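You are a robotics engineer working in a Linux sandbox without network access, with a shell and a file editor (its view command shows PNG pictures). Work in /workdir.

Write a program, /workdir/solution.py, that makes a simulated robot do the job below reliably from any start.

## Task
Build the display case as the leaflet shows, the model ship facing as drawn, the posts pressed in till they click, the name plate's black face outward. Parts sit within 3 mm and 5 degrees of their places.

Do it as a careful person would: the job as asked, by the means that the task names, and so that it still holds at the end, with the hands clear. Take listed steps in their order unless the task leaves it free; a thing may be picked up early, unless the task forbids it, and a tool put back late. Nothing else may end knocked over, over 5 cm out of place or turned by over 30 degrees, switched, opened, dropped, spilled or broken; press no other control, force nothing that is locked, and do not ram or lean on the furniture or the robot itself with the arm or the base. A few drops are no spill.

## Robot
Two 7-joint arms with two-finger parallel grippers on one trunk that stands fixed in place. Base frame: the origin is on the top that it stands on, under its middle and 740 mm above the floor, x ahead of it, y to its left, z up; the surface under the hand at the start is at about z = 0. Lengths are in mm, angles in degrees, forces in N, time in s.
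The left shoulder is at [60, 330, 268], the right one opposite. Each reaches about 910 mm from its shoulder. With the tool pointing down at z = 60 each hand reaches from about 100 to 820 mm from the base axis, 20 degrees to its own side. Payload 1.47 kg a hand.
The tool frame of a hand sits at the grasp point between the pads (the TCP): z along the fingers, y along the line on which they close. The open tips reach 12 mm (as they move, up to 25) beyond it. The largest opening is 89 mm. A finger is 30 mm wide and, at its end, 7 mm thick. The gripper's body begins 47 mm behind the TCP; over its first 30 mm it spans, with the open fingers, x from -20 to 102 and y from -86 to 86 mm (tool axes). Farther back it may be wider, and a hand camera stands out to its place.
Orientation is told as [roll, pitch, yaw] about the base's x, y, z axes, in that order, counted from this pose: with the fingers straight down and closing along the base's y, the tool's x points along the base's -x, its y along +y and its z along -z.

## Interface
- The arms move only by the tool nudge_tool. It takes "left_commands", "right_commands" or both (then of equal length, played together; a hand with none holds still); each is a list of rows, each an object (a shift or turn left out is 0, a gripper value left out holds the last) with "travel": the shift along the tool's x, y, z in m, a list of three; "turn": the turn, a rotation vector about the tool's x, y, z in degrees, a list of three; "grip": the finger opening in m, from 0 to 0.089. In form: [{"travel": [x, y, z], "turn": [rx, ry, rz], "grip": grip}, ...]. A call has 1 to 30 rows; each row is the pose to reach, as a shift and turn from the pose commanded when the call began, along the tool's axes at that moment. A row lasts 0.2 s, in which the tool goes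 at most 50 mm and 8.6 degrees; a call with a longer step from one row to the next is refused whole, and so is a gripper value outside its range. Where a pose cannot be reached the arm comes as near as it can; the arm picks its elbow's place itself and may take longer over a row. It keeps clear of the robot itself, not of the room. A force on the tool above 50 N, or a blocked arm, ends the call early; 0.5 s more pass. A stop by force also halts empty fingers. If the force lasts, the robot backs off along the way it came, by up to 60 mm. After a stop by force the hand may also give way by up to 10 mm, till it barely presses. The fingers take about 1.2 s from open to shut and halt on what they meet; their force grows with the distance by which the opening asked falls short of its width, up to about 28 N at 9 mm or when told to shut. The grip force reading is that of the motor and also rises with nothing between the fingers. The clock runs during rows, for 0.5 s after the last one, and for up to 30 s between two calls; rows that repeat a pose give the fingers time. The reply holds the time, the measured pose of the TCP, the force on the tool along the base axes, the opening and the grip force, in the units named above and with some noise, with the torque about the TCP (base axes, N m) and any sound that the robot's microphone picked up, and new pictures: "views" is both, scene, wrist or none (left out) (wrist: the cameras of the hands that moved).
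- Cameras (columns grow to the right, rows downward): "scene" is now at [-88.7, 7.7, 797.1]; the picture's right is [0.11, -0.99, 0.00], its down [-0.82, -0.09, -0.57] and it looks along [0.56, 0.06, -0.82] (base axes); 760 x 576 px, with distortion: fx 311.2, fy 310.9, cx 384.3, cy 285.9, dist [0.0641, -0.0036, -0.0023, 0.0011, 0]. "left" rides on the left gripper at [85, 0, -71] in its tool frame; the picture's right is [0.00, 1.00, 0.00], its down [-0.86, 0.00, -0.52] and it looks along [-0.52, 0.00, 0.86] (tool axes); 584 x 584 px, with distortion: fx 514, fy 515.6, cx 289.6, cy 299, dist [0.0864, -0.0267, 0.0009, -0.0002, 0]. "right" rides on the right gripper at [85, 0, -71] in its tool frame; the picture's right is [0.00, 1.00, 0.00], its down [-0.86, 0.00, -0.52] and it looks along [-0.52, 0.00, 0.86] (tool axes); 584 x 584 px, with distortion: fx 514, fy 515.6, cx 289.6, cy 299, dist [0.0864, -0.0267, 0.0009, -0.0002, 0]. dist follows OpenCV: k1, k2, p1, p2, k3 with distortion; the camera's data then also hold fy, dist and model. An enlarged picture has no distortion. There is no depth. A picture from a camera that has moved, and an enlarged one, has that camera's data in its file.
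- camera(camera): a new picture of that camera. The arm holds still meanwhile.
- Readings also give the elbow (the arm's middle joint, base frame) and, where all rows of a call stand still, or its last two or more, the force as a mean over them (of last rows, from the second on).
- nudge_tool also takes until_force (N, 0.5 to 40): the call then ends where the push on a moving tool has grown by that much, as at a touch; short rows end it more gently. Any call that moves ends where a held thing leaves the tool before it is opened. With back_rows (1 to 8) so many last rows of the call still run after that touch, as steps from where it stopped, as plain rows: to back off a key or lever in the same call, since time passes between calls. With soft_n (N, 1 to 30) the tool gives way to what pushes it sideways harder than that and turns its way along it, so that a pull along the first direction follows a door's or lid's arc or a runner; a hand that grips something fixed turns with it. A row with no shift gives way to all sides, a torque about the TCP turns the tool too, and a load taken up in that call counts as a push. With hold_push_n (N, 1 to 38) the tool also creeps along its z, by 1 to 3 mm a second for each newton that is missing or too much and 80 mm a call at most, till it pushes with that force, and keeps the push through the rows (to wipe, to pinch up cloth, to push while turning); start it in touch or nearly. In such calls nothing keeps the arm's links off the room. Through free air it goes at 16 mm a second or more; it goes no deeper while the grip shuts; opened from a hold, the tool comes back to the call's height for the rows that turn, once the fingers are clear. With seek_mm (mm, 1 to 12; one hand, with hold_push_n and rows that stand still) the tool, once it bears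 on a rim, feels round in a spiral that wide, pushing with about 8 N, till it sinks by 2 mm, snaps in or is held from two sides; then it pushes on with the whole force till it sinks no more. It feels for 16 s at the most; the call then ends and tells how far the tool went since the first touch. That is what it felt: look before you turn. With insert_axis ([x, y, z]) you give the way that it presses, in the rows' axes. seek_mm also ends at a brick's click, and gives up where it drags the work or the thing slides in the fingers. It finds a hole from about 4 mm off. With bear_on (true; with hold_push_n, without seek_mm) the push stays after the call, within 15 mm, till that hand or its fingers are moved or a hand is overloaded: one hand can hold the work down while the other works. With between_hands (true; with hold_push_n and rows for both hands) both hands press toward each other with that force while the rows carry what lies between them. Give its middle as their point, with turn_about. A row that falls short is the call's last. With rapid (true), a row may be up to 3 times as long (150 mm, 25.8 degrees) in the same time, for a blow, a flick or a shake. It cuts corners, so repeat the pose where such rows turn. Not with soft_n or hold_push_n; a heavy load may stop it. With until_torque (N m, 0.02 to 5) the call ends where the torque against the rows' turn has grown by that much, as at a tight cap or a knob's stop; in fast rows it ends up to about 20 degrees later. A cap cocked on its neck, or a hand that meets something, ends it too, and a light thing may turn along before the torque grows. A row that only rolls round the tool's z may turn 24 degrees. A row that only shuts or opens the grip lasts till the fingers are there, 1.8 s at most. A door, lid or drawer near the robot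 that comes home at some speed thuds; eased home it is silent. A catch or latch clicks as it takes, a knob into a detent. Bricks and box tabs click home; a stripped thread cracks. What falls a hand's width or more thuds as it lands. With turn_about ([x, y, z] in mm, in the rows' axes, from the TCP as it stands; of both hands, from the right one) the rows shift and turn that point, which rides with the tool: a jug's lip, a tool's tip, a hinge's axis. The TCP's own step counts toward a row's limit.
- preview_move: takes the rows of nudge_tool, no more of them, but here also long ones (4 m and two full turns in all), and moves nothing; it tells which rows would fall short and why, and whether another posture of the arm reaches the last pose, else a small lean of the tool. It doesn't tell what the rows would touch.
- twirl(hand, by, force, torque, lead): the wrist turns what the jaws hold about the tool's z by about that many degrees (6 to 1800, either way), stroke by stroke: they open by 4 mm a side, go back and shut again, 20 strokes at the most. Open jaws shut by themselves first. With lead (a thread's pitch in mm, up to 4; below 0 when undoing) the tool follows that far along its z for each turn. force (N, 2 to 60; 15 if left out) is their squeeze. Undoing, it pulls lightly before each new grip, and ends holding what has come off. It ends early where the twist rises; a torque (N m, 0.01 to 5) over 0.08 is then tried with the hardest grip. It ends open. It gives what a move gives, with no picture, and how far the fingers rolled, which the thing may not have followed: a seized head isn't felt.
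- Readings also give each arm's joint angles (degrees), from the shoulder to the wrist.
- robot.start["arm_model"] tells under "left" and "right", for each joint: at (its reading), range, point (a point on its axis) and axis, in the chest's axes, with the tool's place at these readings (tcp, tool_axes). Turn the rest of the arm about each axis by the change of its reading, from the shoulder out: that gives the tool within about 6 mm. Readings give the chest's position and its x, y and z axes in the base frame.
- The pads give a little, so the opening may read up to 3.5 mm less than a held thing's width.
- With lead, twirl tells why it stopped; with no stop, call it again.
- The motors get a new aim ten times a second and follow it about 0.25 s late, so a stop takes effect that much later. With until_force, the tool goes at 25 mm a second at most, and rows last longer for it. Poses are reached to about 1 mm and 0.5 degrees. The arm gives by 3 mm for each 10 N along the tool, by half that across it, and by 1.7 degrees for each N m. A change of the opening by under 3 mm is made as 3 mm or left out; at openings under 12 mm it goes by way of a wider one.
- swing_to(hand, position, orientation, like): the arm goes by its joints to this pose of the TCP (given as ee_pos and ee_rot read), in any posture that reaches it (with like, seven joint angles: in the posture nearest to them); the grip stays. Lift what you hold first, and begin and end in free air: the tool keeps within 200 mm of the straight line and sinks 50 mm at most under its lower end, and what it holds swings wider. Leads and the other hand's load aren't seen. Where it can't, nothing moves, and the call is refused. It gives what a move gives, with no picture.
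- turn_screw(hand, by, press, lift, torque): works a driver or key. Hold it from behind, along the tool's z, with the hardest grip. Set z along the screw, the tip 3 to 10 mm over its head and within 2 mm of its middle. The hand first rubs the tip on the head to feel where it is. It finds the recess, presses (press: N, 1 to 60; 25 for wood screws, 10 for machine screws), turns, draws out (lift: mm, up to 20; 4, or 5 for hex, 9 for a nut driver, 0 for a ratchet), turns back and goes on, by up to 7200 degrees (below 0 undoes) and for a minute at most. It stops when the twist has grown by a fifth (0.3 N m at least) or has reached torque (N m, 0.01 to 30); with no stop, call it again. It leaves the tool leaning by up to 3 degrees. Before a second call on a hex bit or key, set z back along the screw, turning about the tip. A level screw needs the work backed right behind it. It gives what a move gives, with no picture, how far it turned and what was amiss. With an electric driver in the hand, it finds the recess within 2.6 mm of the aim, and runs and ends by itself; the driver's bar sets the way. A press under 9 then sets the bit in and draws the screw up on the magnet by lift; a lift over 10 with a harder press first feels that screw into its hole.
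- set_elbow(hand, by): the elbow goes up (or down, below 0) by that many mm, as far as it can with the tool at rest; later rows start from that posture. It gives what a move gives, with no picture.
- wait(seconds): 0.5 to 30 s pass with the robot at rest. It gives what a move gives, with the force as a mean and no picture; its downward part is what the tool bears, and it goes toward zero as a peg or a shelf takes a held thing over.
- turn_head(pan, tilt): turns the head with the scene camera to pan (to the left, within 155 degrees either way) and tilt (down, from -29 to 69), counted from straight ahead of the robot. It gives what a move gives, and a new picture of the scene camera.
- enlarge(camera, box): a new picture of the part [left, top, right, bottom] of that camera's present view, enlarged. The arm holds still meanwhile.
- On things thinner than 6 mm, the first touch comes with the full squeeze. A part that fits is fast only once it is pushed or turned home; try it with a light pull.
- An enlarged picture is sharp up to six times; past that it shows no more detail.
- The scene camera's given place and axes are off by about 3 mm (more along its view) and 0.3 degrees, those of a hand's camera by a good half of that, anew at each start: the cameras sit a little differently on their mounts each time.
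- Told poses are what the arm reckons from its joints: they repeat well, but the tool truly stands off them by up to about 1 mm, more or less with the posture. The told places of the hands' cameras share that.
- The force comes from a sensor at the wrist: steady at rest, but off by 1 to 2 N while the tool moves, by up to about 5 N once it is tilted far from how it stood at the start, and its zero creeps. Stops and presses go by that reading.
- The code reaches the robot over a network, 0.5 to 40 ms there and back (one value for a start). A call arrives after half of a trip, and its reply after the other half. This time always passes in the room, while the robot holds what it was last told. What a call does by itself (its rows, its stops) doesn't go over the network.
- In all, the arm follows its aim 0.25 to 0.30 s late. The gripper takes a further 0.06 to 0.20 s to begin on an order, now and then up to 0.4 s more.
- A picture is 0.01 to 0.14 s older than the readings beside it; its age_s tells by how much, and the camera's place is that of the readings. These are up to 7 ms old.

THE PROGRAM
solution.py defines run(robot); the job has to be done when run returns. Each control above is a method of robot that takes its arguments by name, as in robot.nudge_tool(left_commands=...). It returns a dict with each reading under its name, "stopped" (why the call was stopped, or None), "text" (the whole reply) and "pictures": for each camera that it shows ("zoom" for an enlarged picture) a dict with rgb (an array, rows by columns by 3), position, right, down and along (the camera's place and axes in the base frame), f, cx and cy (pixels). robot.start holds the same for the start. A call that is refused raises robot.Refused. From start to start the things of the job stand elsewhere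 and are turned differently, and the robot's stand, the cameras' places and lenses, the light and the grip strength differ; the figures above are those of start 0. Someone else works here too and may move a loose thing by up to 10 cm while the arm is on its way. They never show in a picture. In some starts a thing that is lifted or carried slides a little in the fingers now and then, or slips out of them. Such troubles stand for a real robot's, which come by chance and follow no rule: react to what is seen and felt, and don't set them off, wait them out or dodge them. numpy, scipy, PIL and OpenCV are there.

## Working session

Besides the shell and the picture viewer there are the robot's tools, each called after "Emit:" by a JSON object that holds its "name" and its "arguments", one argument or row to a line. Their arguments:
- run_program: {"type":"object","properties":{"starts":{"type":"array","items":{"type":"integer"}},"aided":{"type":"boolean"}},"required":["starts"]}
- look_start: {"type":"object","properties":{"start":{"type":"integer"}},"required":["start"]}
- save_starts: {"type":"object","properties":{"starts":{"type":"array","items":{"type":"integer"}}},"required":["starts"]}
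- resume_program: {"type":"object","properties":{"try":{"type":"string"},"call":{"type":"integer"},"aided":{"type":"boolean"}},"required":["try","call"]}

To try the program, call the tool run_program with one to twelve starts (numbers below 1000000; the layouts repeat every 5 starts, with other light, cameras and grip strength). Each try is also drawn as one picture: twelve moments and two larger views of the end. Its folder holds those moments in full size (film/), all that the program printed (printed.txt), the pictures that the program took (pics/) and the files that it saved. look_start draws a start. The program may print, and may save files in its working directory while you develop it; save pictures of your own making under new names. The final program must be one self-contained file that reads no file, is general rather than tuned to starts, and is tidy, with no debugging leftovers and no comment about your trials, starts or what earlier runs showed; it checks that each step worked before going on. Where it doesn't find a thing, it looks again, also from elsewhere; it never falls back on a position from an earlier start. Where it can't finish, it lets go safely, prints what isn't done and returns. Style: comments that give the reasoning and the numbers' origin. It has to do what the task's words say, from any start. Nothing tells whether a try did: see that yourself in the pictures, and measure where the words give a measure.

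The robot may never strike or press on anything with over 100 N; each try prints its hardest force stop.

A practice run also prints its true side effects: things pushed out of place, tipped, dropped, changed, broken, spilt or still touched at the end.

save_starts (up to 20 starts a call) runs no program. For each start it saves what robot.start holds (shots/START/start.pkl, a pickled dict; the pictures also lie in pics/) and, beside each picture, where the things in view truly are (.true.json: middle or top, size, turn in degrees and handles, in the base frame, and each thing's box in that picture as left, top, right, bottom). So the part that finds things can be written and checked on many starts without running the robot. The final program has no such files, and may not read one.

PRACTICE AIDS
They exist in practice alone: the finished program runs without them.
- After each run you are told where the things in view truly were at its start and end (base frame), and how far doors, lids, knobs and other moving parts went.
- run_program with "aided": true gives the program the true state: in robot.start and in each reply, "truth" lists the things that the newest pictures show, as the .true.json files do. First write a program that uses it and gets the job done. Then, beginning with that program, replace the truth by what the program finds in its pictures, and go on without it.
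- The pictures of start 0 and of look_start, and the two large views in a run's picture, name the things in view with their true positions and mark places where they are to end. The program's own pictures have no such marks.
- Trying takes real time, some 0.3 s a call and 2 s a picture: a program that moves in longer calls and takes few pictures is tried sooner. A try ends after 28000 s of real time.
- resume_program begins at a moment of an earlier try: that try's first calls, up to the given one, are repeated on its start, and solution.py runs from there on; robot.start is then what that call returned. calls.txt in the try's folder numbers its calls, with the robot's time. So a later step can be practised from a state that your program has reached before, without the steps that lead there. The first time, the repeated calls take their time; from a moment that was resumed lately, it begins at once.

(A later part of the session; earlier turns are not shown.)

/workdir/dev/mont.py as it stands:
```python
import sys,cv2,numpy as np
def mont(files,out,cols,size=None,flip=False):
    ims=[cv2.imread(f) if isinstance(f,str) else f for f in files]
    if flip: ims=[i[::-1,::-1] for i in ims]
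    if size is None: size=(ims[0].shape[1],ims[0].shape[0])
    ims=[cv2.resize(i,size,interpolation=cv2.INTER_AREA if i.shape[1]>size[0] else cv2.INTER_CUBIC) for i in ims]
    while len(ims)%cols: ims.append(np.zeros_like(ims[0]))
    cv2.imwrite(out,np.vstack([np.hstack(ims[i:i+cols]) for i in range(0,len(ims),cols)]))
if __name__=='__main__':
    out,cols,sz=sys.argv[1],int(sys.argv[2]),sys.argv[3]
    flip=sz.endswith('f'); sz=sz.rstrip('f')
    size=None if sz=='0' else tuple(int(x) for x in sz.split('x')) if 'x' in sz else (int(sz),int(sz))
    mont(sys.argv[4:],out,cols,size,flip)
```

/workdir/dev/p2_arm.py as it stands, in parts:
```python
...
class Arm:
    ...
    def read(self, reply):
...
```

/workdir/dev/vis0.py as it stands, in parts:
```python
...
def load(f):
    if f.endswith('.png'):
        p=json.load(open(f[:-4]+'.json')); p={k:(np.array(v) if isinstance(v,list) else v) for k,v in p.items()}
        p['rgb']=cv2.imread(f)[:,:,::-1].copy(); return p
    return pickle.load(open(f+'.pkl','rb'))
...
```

```bash
cd /workdir; cd runs/010_start1; python3 ../../dev/mont.py /tmp/m.png 3 584 v312.png v319.png v338.png v346.png film/10_372s.png film/11_449s.png; cat printed.txt | tail -20
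```

```text
(no output)
```

View /tmp/m.png

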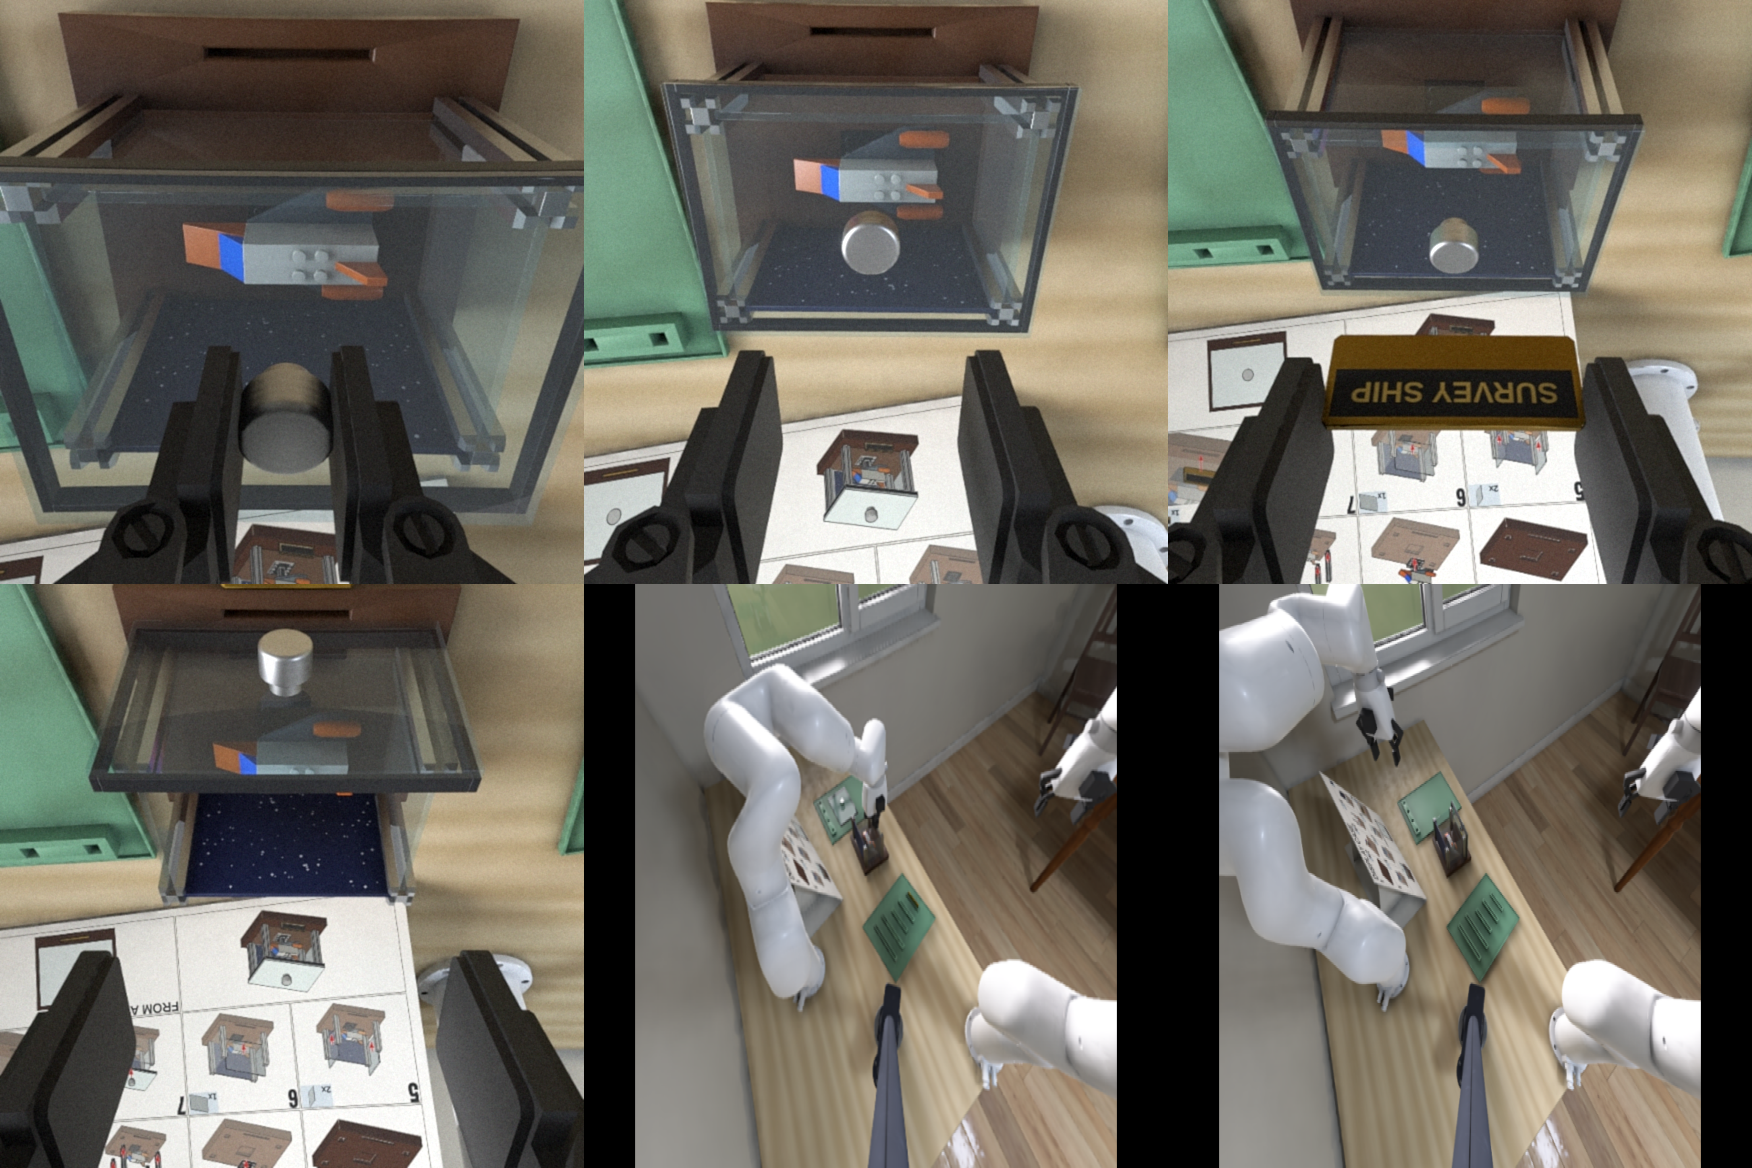

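```bash
cd /workdir; for s in 2 3 4; do echo == $s; sed -E 's/ t=[0-9.]+//; s/, /,/g; s/ g=None//; s/nudge //' runs/010_start$s/log.txt | grep -E "swing|stopped|heard|^#|^[1-9] " | grep -v "TOUCH\|changed by as much" | cut -c1-200 | head -50; done
```

```text
== 2
1 l  n=6 [0.0,0.0,-89.3] | p=[409.9,421.6,340.1] r=[-0.1,0.0,0.0] F=[0.3,-0.1,0.1] w=88.8 gf=0.1 q=[76,57,-128,116,42,103,122]  
2 swing l {'hand': 'left'} | p=[450.2,420.1,329.7] r=[0.2,0.0,179.8] F=[-0.3,-0.1,0.0] w=88.8 gf=0.1 q=[-12,-15,-1,116,0,79,-13]  
3 r  n=5 [-0.1,0.0,-69.2] | p=[491.2,-26.7,340.1] r=[0.0,-0.1,0.3] F=[0.5,0.3,-0.3] w=88.8 gf=0.0 q=[18,10,19,86,-3,83,-142]  
4 swing r {'hand': 'right'} | p=[449.4,-420.0,330.0] r=[0.1,0.1,179.7] F=[0.2,0.4,-0.3] w=88.8 gf=0.1 q=[-13,-15,0,116,0,79,-12]  
5 camera {'camera': 'scene'} 
# cal
6 camera {'camera': 'scene'} 
7 l  n=21 [-2.2,298.6,140.7] | p=[447.7,121.2,189.9] r=[0.4,-0.1,41.6] F=[0.0,0.1,-0.2] w=88.8 gf=0.0 q=[18,-2,9,126,0,56,-110]  
8 wait l {'seconds': 0.8} | p=[447.7,121.7,189.8] r=[0.4,0.0,41.8] F=[0.1,0.1,-0.3] w=88.8 gf=0.0 q=[18,-2,9,126,0,56,-110]  
9 camera {'camera': 'left'} 
# caled [446.26,121.59,-0.01,0.0,0.01,73.82] 0.9515477792732167 [0.29,0.93,-2.76,0.0,0.09,0.04]
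# pick model ship
18 swing l {'hand': 'left'} | p=[525.6,364.2,239.8] r=[0.2,0.2,-90.9] F=[0.0,0.2,0.3] w=36.0 gf=0.1 q=[-2,-1,-1,116,0,64,85]  
# gripped model ship 16.0 [-0.91,-0.62,-0.3,0.2,-0.4,0.0]
# SLID model ship [0.4 0.6 0.6 0.  3. ] {'name': 'model ship','centre': [526.0,364.0,221.0],'size': [78.0,48.0,60.0],'yaw': 89.0,'tilt': 3,'foot_top_z': [189.0,252.0]} 16.0
# carry model ship
# hover model ship
# insert model ship [0.2,-0.44,-0.2,0.09,0.11,0.23]
# short 0.9
# after model ship
# truth (array([ 2. , 0.3,29. ]),74.0,0)
# cal
# caled [446.56,121.53,-0.01,0.01,-0.01,73.87] 0.9839357429718876 [-0.66,1.53,-1.59,-0.11,-0.0,0.0]
# pick corner post
58 swing r {'hand': 'right'} | p=[322.0,292.0,239.7] r=[-0.3,0.0,-0.9] F=[0.5,0.2,-0.5] w=34.0 gf=0.0 q=[66,48,2,43,-1,88,-111]  
# gripped corner post 14.0 [-0.2,0.0,0.0,-0.2,-0.1,-0.0]
# carry corner post
# hover corner post
# insert corner post [0.31,-0.17,-0.52,0.08,-0.1,-0.11]
# short 1.0
# pressed 10 0.6
# pressed 14 0.3
83 r {'hold_push_n': 18} n=4 [0.0,0.0,0.0] | p=[382.2,76.4,114.8] r=[-0.2,-0.2,164.1] F=[-5.6,-5.0,18.6] w=14.0 gf=28.0 q=[76,18,-26,114,11,48,59]  ['heard: snap']
# pressed 18 -2.2
# after corner post
# truth (array([ 0.1, 1.1,52. ]),-106.0,0)
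# pick corner post
== 3
1 l  n=6 [0.0,0.0,-80.9] | p=[444.3,307.4,340.0] r=[0.0,0.0,0.0] F=[0.0,-0.2,0.1] w=88.7 gf=0.0 q=[34,-20,-25,116,-8,81,-168]  
2 swing l {'hand': 'left'} | p=[449.6,420.2,330.4] r=[0.0,0.1,-180.0] F=[0.1,0.0,0.1] w=88.7 gf=0.0 q=[-10,-15,-1,116,0,79,-12]  
3 r  n=6 [0.0,0.0,-81.2] | p=[549.4,-329.8,340.2] r=[0.0,0.0,0.0] F=[0.1,-0.3,-0.4] w=88.7 gf=0.1 q=[107,-39,-79,93,-38,94,-151]  
4 swing r {'hand': 'right'} | p=[450.0,-419.7,329.2] r=[-0.1,-0.2,179.8] F=[0.1,-0.2,-0.1] w=88.7 gf=0.0 q=[-11,-15,-1,115,0,79,-12]  
5 camera {'camera': 'scene'} 
# cal
6 camera {'camera': 'scene'} 
7 l  n=13 [-20.9,192.1,70.2] | p=[429.3,228.0,260.5] r=[0.0,0.0,104.8] F=[0.0,-0.1,0.5] w=88.7 gf=0.0 q=[7,-18,7,129,2,68,-61]  
8 l  n=13 [180.0,70.0,70.7] | p=[407.5,35.5,188.7] r=[0.2,0.0,29.8] F=[0.0,-0.1,0.2] w=88.7 gf=0.1 q=[23,0,16,123,0,56,-109]  
9 wait l {'seconds': 0.8} | p=[407.8,35.7,189.1] r=[0.2,0.0,29.9] F=[-0.1,0.2,0.3] w=88.7 gf=0.0 q=[23,0,16,123,0,56,-109]  
# caled [408.03,35.88,0.0,-0.02,0.01,96.26] 0.9390070921985816 [-0.67,1.22,1.58,0.19,0.02,0.02]
# pick model ship
19 swing l {'hand': 'left'} | p=[545.7,263.7,240.1] r=[0.2,0.0,-91.1] F=[0.1,-0.2,0.1] w=35.5 gf=0.0 q=[6,3,1,111,0,65,96]  
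# gripped model ship 16.0 [0.7,0.15,-0.7,0.1,0.0,0.1]
# carry model ship
# hover model ship
# insert model ship [0.2,-0.22,-0.2,0.2,0.02,0.11]
# short 3.0
# short -0.8
# after model ship
# truth (array([ 0.7, 0. ,29. ]),96.0,0)
# cal
# caled [408.22,34.68,0.0,-0.0,0.01,96.2] 0.9771812080536912 [-0.5,-1.19,0.63,0.09,-0.07,-0.02]
# pick corner post
60 swing r {'hand': 'right'} | p=[341.1,191.7,240.0] r=[-0.1,-0.1,179.1] F=[0.2,0.2,0.1] w=33.7 gf=0.0 q=[60,23,2,83,0,72,63]  
# gripped corner post 13.9 [0.01,0.4,0.1,0.0,-0.1,0.4]
# carry corner post
# hover corner post
# insert corner post [-0.07,0.29,-0.29,-0.21,-0.09,0.24]
# short 10.4
# short 1.0
# pressed 10 0.8
# pressed 14 1.0
85 r {'hold_push_n': 18} n=4 [0.0,0.0,0.0] | p=[367.1,-30.9,116.6] r=[0.2,0.1,-84.2] F=[-5.7,-3.6,16.2] w=13.9 gf=27.5 q=[42,1,1,135,0,43,-51]  ['heard: snap']
# pressed 18 -0.3
# after corner post
# truth (array([-0.8,-0.3,52. ]),-174.0,0)
# pick corner post
93 swing r {'hand': 'right'} | p=[340.8,240.1,239.5] r=[0.0,0.1,-0.9] F=[-0.3,-0.2,-0.2] w=34.3 gf=0.1 q=[62,34,2,67,-1,78,-114]  
# gripped corner post 13.9 [-0.2,-0.1,-0.5,-0.1,0.1,0.0]
# carry corner post
# hover corner post
# insert corner post [-0.13,0.45,0.2,0.11,-0.09,0.37]
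# short 1.1
# pressed 10 1.1
# pressed 14 0.8
118 r {'hold_push_n': 18} n=4 [0.0,0.0,0.0] | p=[353.7,91.7,117.0] r=[-0.2,0.2,-173.9] F=[-3.7,-3.5,17.7] w=13.9 gf=27.9 q=[73,16,-19,116,7,48,43]  ['heard: snap']
# pressed 18 -0.5
# after corner post
# truth (array([-0.5, 0.2,52. ]),-84.0,0)
== 4
1 l  n=6 [0.0,0.0,-92.0] | p=[439.8,248.4,340.5] r=[0.0,0.0,0.0] F=[0.4,-0.1,0.0] w=88.8 gf=0.0 q=[78,-31,-49,115,-23,86,-145]  
2 swing l {'hand': 'left'} | p=[450.4,420.0,329.5] r=[0.1,0.0,-179.9] F=[0.0,0.1,0.2] w=88.8 gf=0.0 q=[-12,-15,0,116,0,79,-12]  
3 r  n=5 [-0.2,0.0,-51.0] | p=[431.4,-168.1,340.3] r=[0.0,-0.2,-0.1] F=[-0.2,0.1,0.1] w=88.8 gf=0.0 q=[85,-25,-49,112,-18,84,-139]  
4 swing r {'hand': 'right'} | p=[450.4,-420.3,329.8] r=[-0.1,0.1,179.9] F=[0.0,-0.2,0.1] w=88.8 gf=0.1 q=[-13,-15,0,116,0,79,-13]  
5 camera {'camera': 'scene'} 
# cal
6 camera {'camera': 'scene'} 
7 l  n=13 [-28.1,212.8,70.1] | p=[421.6,206.5,260.0] r=[0.2,-0.3,102.3] F=[-0.3,0.1,0.3] w=88.8 gf=0.3 q=[9,-17,8,129,2,68,-61]  
8 l  n=13 [201.9,71.5,70.0] | p=[395.3,-5.3,189.6] r=[0.0,0.1,25.1] F=[-0.4,0.1,0.0] w=88.8 gf=0.1 q=[26,3,19,119,-1,57,-109]  
9 wait l {'seconds': 0.8} | p=[395.4,-5.3,189.6] r=[0.0,0.1,25.1] F=[-0.3,-0.1,0.3] w=88.8 gf=0.1 q=[26,3,19,119,-1,57,-109]  
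# caled [395.2,-6.17,-0.0,0.0,0.01,93.25] 0.9699140401146131 [1.89,1.69,-0.59,-0.05,0.16,0.06]
# pick model ship
19 swing l {'hand': 'left'} | p=[520.8,254.2,240.2] r=[-0.1,-0.1,-95.0] F=[-0.1,-0.4,-0.1] w=35.9 gf=0.0 q=[12,0,-3,115,0,65,94]  
# MOVED model ship [520.0,249.0,5.0,0.0,0.0,85.0] {'name': 'model ship','centre': [520.0,219.0,35.0],'size': [78.0,48.0,60.0],'yaw': 84.0,'tilt': 0,'foot_top_z': [5.0,65.0]}
# gripped model ship 15.9 [-0.36,0.3,-0.2,-0.1,0.1,0.0]
# carry model ship
# hover model ship
# insert model ship [-0.16,-0.12,-0.3,-0.21,0.11,-0.06]
# short 3.3
# short 3.2
# short -0.9
# after model ship
# truth (array([ 0.8,-0.7,29. ]),93.0,0)
# cal
# caled [395.03,-6.34,0.0,0.02,0.01,93.15] 0.9181034482758621 [-0.76,0.73,0.68,-0.09,0.01,0.03]
# pick corner post
65 swing r {'hand': 'right'} | p=[311.1,192.6,240.3] r=[-0.2,-0.3,174.8] F=[0.1,-0.1,-0.1] w=34.0 gf=0.0 q=[61,21,3,87,-1,71,70]  
# gripped corner post 14.1 [0.26,-0.42,-0.7,-0.2,0.3,-0.4]
# carry corner post
# hover corner post
# insert corner post [-0.21,-0.19,-0.19,-0.08,0.31,-0.32]
# short 9.8
# short 1.2
# pressed 10 0.8
# pressed 14 0.5
90 r {'hold_push_n': 18} n=4 [0.0,0.0,0.0] | p=[350.8,-70.0,116.4] r=[0.1,0.3,93.8] F=[-5.0,-4.6,17.0] w=14.1 gf=20.7 q=[50,-4,-8,142,-1,42,129]  ['heard: snap']
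# pressed 18 -1.3
# after corner post
# truth (array([-0. ,-0.8,52. ]),4.0,0)
# pick corner post
98 swing r {'hand': 'right'} | p=[315.4,240.4,240.3] r=[0.1,0.0,175.0] F=[0.0,-0.1,0.2] w=34.4 gf=0.0 q=[65,31,1,71,0,76,71]  
# gripped corner post 14.1 [0.28,-0.23,0.6,-0.1,0.0,-0.0]
# carry corner post
# hover corner post
# insert corner post [-0.24,-0.45,0.02,-0.11,0.12,-0.17]
# short 1.1
# pressed 10 0.7
# pressed 14 0.6
122 r {'hold_push_n': 18} n=4 [0.0,0.0,0.0] | p=[344.8,54.4,114.0] r=[-0.1,0.4,-176.7] F=[-2.0,-4.6,16.0] w=14.1 gf=20.4 q=[52,10,0,124,0,44,50]  ['heard: snap']
# pressed 18 -2.4
```

View /workdir/runs/010_start3/film.png

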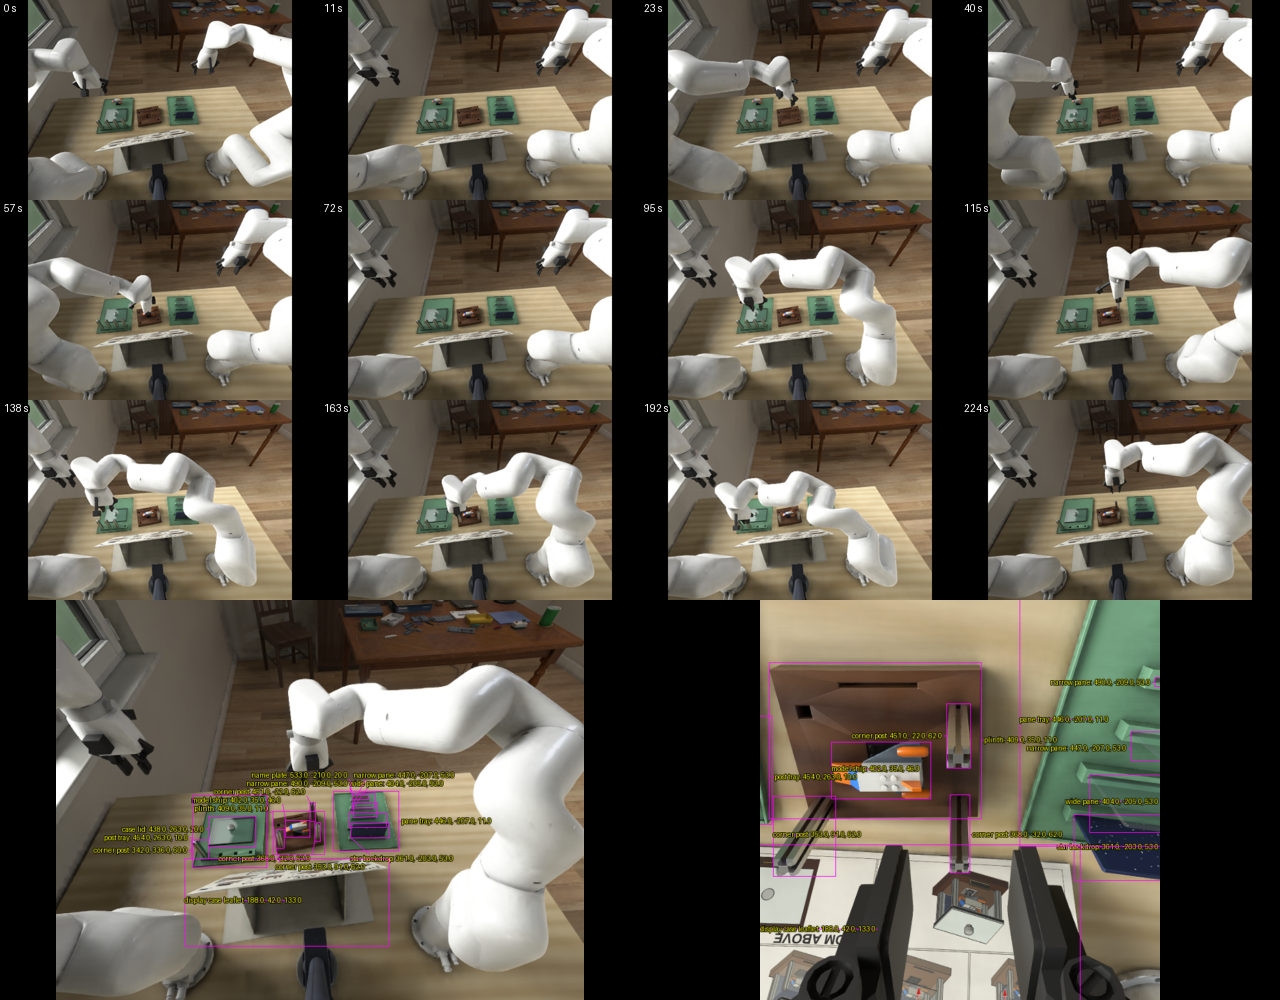

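```bash
cd /workdir; cat > /tmp/a.py <<'E'
exec(open('/workdir/dev/t.py').read())
for s in (1,2,3,4):
    last=None
    print('start',s)
    for f in [f'runs/010_start{s}/scene.pk']+sorted(glob.glob(f'runs/010_start{s}/v*.pk')):
        p=pickle.load(open(f,'rb'))
        for t in p['truth'] or []:
            if 'leaflet' in t['name']:
                k=(tuple(t['centre']),t['yaw'],t['tilt'])
                if k!=last: print('  ',f,p.get('tag'),k,'prev seen',last and lf)
                last=k; lf=f
E
python3 /tmp/a.py; python3 -c "
import pickle;d=pickle.load(open('/workdir/shots/0/start.pkl','rb'));print(d['arm_model']['left']['range'])"
```

```text
start 1
   runs/010_start1/scene.pk None ((322.0, 489.0, 133.0), 55.0, 0) prev seen None
start 2
   runs/010_start2/v009.pk cal ((172.0, -11.0, 133.0), 91.0, 0) prev seen None
   runs/010_start2/v055.pk cal ((172.0, -9.0, 133.0), 91.0, 0) prev seen runs/010_start2/v052.pk
start 3
   runs/010_start3/v010.pk cal ((188.0, 42.0, 133.0), 92.0, 0) prev seen None
start 4
   runs/010_start4/v010.pk cal ((174.0, -44.0, 133.0), 93.0, 0) prev seen None
[[-175.0, 175.0], [-116.0, 118.0], [-175.0, 175.0], [-3.0, 181.0], [-175.0, 175.0], [-95.0, 178.0], [-175.0, 175.0]]
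```

```bash
cd /workdir; grep -h -o '"name": "display case leaflet"[^}]*' shots/*/*/*.true.json shots/*/*.true.json 2>/dev/null | cut -c1-170 | sort | uniq -c | head -20; ls shots/2 shots/2/*; cat > /tmp/a.py <<'E'
import cv2,glob,numpy as np
o=[]
for s in (2,3,4):
    fs=sorted(glob.glob(f'/workdir/runs/010_start{s}/film/*.png'))[:3]
    ims=[cv2.imread(f) for f in fs]; print(fs,ims[0].shape)
    g=[cv2.cvtColor(i,cv2.COLOR_BGR2GRAY) for i in ims]
    o.append(cv2.resize(np.dstack(g[::-1]),(760,576)))
cv2.imwrite('/tmp/m.png',np.hstack(o))
E
python3 /tmp/a.py
```

```text
      8 "name": "display case leaflet", "centre": [164.0, -40.0, 133.0], "size": [420.0, 193.0, 265.0], "yaw": 90.0, "tilt": 0, "foot_top_z": [0.0, 265.0]
      1 "name": "display case leaflet", "centre": [164.0, -40.0, 133.0], "size": [420.0, 193.0, 265.0], "yaw": 90.0, "tilt": 0, "foot_top_z": [0.0, 265.0], "box": [281, 348, 549,
      1 "name": "display case leaflet", "centre": [164.0, -40.0, 133.0], "size": [420.0, 193.0, 265.0], "yaw": 90.0, "tilt": 0, "foot_top_z": [0.0, 265.0], "box": [287, 340, 526,
      1 "name": "display case leaflet", "centre": [164.0, -40.0, 133.0], "size": [420.0, 193.0, 265.0], "yaw": 90.0, "tilt": 0, "foot_top_z": [0.0, 265.0], "box": [301, 365, 539,
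      1 "name": "display case leaflet", "centre": [164.0, -40.0, 133.0], "size": [420.0, 193.0, 265.0], "yaw": 90.0, "tilt": 0, "foot_top_z": [0.0, 265.0], "box": [329, 389, 586,
      6 "name": "display case leaflet", "centre": [165.0, -9.0, 133.0], "size": [420.0, 193.0, 265.0], "yaw": 90.0, "tilt": 0, "foot_top_z": [0.0, 265.0]
      2 "name": "display case leaflet", "centre": [165.0, -9.0, 133.0], "size": [420.0, 193.0, 265.0], "yaw": 90.0, "tilt": 0, "foot_top_z": [0.0, 265.0], "box": [-16, -7, 176, 1
      1 "name": "display case leaflet", "centre": [165.0, -9.0, 133.0], "size": [420.0, 193.0, 265.0], "yaw": 90.0, "tilt": 0, "foot_top_z": [0.0, 265.0], "box": [306, 394, 599, 
      1 "name": "display case leaflet", "centre": [165.0, -9.0, 133.0], "size": [420.0, 193.0, 265.0], "yaw": 90.0, "tilt": 0, "foot_top_z": [0.0, 265.0], "box": [307, 338, 541, 
      1 "name": "display case leaflet", "centre": [165.0, -9.0, 133.0], "size": [420.0, 193.0, 265.0], "yaw": 90.0, "tilt": 0, "foot_top_z": [0.0, 265.0], "box": [333, 390, 642, 
      1 "name": "display case leaflet", "centre": [165.0, -9.0, 133.0], "size": [420.0, 193.0, 265.0], "yaw": 90.0, "tilt": 0, "foot_top_z": [0.0, 265.0], "box": [338, 415, 644, 
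      7 "name": "display case leaflet", "centre": [178.0, 38.0, 133.0], "size": [420.0, 193.0, 265.0], "yaw": 95.0, "tilt": 0, "foot_top_z": [0.0, 265.0]
      1 "name": "display case leaflet", "centre": [178.0, 38.0, 133.0], "size": [420.0, 193.0, 265.0], "yaw": 95.0, "tilt": 0, "foot_top_z": [0.0, 265.0], "box": [-16, -7, 314, 3
      1 "name": "display case leaflet", "centre": [178.0, 38.0, 133.0], "size": [420.0, 193.0, 265.0], "yaw": 95.0, "tilt": 0, "foot_top_z": [0.0, 265.0], "box": [188, 372, 483, 
      1 "name": "display case leaflet", "centre": [178.0, 38.0, 133.0], "size": [420.0, 193.0, 265.0], "yaw": 95.0, "tilt": 0, "foot_top_z": [0.0, 265.0], "box": [244, 349, 525, 
      1 "name": "display case leaflet", "centre": [178.0, 38.0, 133.0], "size": [420.0, 193.0, 265.0], "yaw": 95.0, "tilt": 0, "foot_top_z": [0.0, 265.0], "box": [260, 358, 488, 
      1 "name": "display case leaflet", "centre": [178.0, 38.0, 133.0], "size": [420.0, 193.0, 265.0], "yaw": 95.0, "tilt": 0, "foot_top_z": [0.0, 265.0], "box": [269, 388, 555, 
      7 "name": "display case leaflet", "centre": [188.0, 60.0, 133.0], "size": [420.0, 193.0, 265.0], "yaw": 90.0, "tilt": 0, "foot_top_z": [0.0, 265.0]
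      1 "name": "display case leaflet", "centre": [188.0, 60.0, 133.0], "size": [420.0, 193.0, 265.0], "yaw": 90.0, "tilt": 0, "foot_top_z": [0.0, 265.0], "box": [-16, -7, 427, 1
      1 "name": "display case leaflet", "centre": [188.0, 60.0, 133.0], "size": [420.0, 193.0, 265.0], "yaw": 90.0, "tilt": 0, "foot_top_z": [0.0, 265.0], "box": [208, 343, 483, 
shots/2/start.pkl

shots/2:
pics
start.pkl

shots/2/pics:
000_left.json
000_left.png
000_left.true.json
000_right.json
000_right.png
000_right.true.json
000_scene.json
000_scene.png
000_scene.true.json
['/workdir/runs/010_start2/film/00_0s.png', '/workdir/runs/010_start2/film/01_11s.png', '/workdir/runs/010_start2/film/02_23s.png'] (400, 640, 3)
['/workdir/runs/010_start3/film/00_0s.png', '/workdir/runs/010_start3/film/01_11s.png', '/workdir/runs/010_start3/film/02_23s.png'] (400, 640, 3)
['/workdir/runs/010_start4/film/00_0s.png', '/workdir/runs/010_start4/film/01_10s.png', '/workdir/runs/010_start4/film/02_27s.png'] (400, 640, 3)
```

View /tmp/m.png

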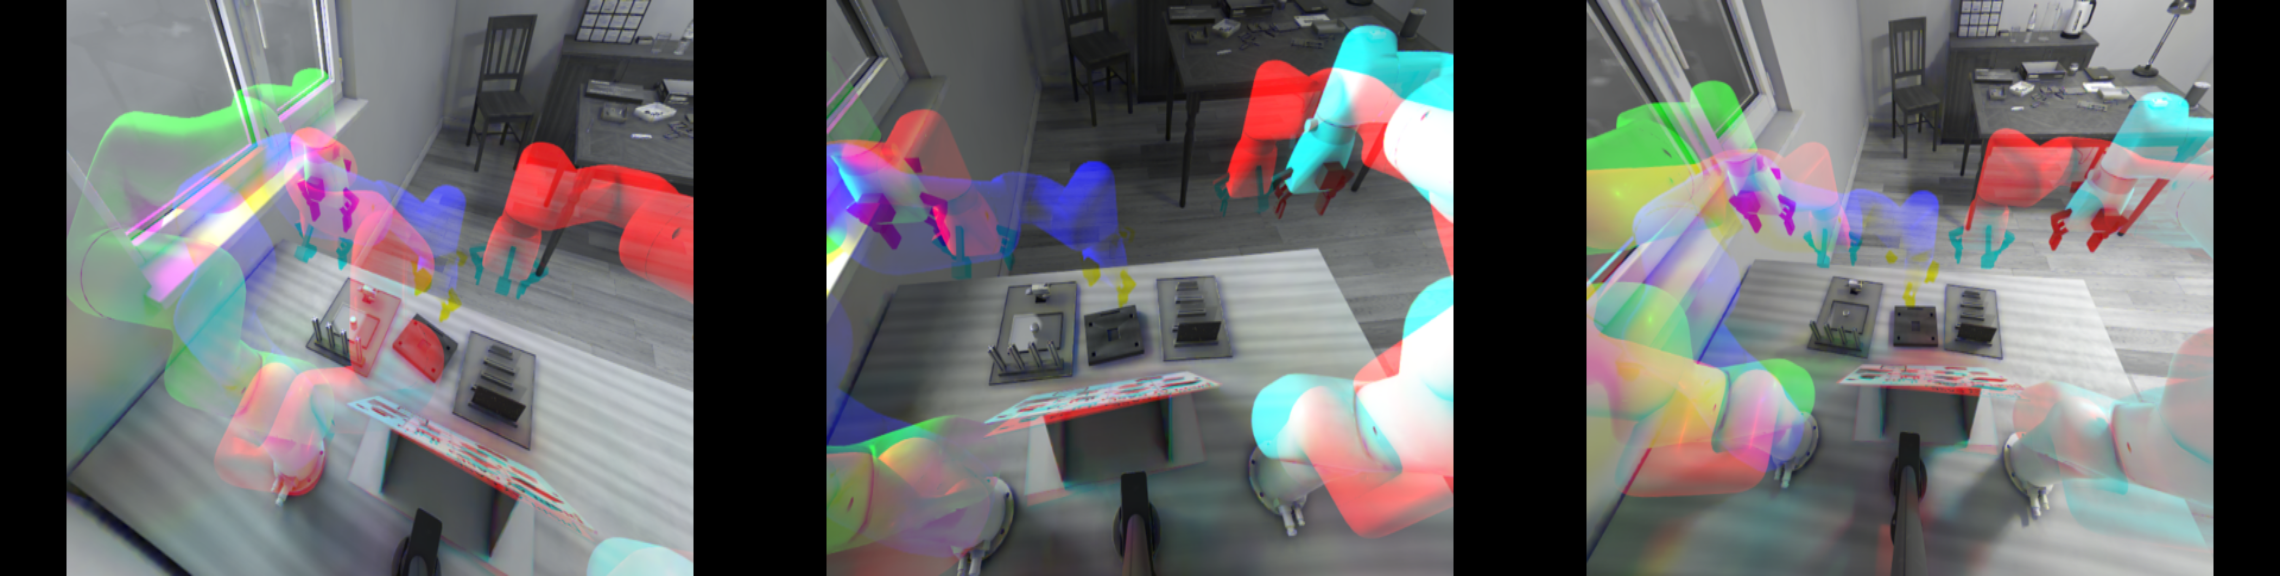

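```bash
cd /workdir/runs/010_start1; dev=../../dev; $dev/lg . '^# (hover|pick|carry)|camera|enlar' 60 | sed -n '/pick narrow/,/pick case/p' | tr '\n' ';' | sed "s/camera {'camera': 'left'}//g"; python3 $dev/mont.py /tmp/m.png 3 584 side222.png side252.png side282.png v214.png v251.png v278.png
```

```text
# pick narrow pane;205  ;208  ;212  ;216  ;# carry narrow pane;219  ;# hover narrow pane;222  ;223 enlarge {'camera': 'scene','box': [291,164,417,260]} ;230  ;# pick narrow pane;235  ;238  ;242  ;246  ;# carry narrow pane;249  ;# hover narrow pane;252  ;253 enlarge {'camera': 'scene','box': [312,194,438,290]} ;260  ;# pick wide pane;265  ;268  ;272  ;276  ;# carry wide pane;279  ;# hover wide pane;282  ;283 enlarge {'camera': 'scene','box': [314,173,440,269]} ;290  ;# pick case lid;[ WARN:0@0.059] global loadsave.cpp:275 findDecoder imread_('v214.png'): can't open/read file: check file path/integrity
[ WARN:0@0.059] global loadsave.cpp:275 findDecoder imread_('v251.png'): can't open/read file: check file path/integrity
[ WARN:0@0.059] global loadsave.cpp:275 findDecoder imread_('v278.png'): can't open/read file: check file path/integrity
Traceback (most recent call last):
  File "/workdir/runs/010_start1/../../dev/mont.py", line 13, in <module>
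    mont(sys.argv[4:],out,cols,size,flip)
    ~~~~^^^^^^^^^^^^^^^^^^^^^^^^^^^^^^^^^
  File "/workdir/runs/010_start1/../../dev/mont.py", line 6, in mont
    ims=[cv2.resize(i,size,interpolation=cv2.INTER_AREA if i.shape[1]>size[0] else cv2.INTER_CUBIC) for i in ims]
                                                           ^^^^^^^
AttributeError: 'NoneType' object has no attribute 'shape'
```

View /tmp/m.png

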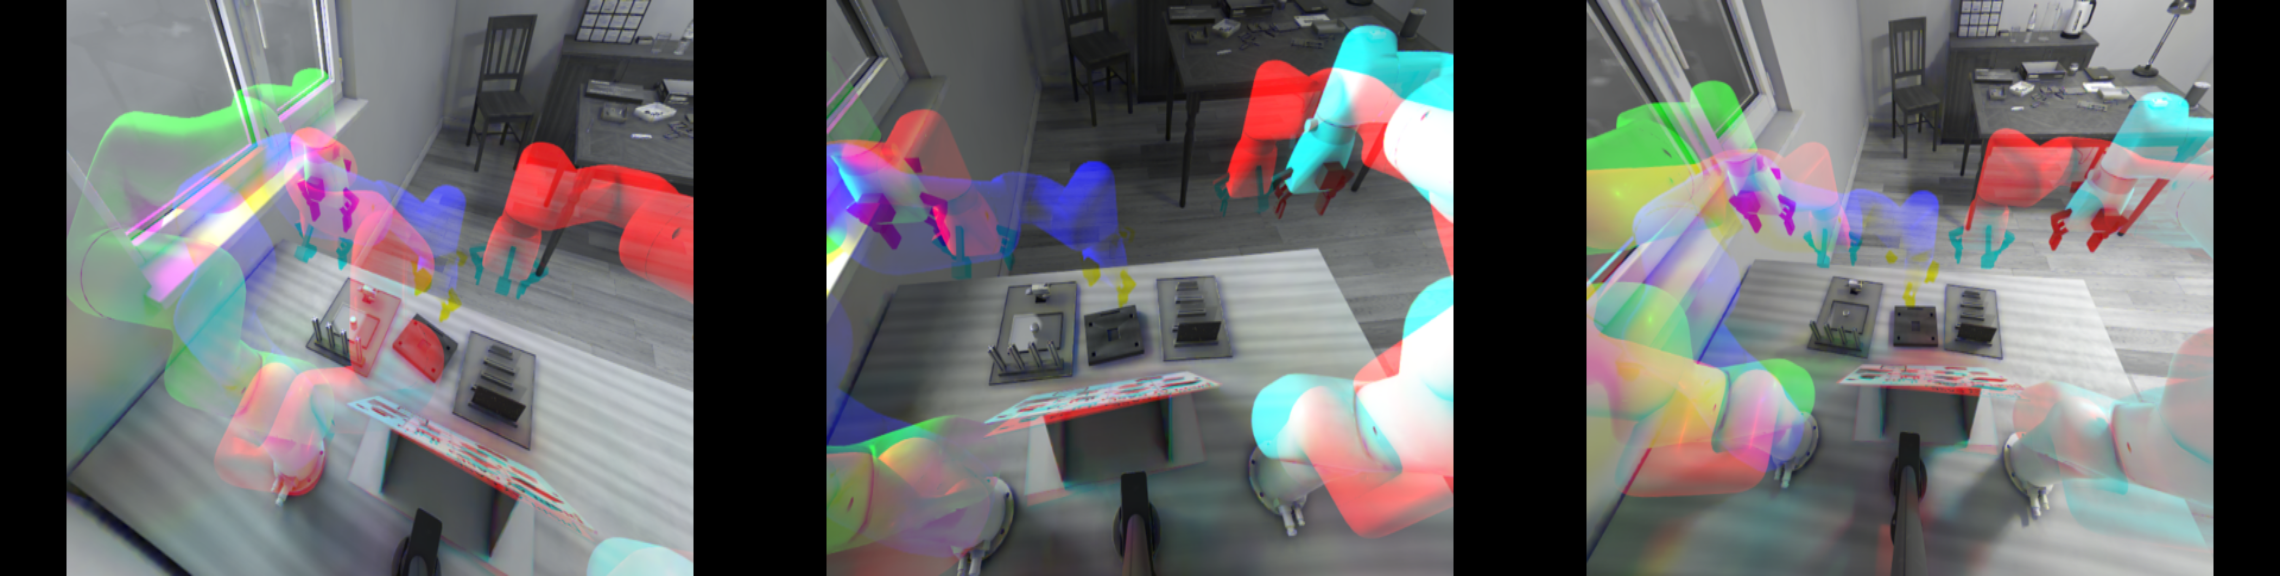

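```bash
cd /workdir/runs/010_start1; python3 ../../dev/mont.py /tmp/m.png 3 500 side222.png side252.png side282.png v216.png v252.png v279.png
```

```text
(no output)
```

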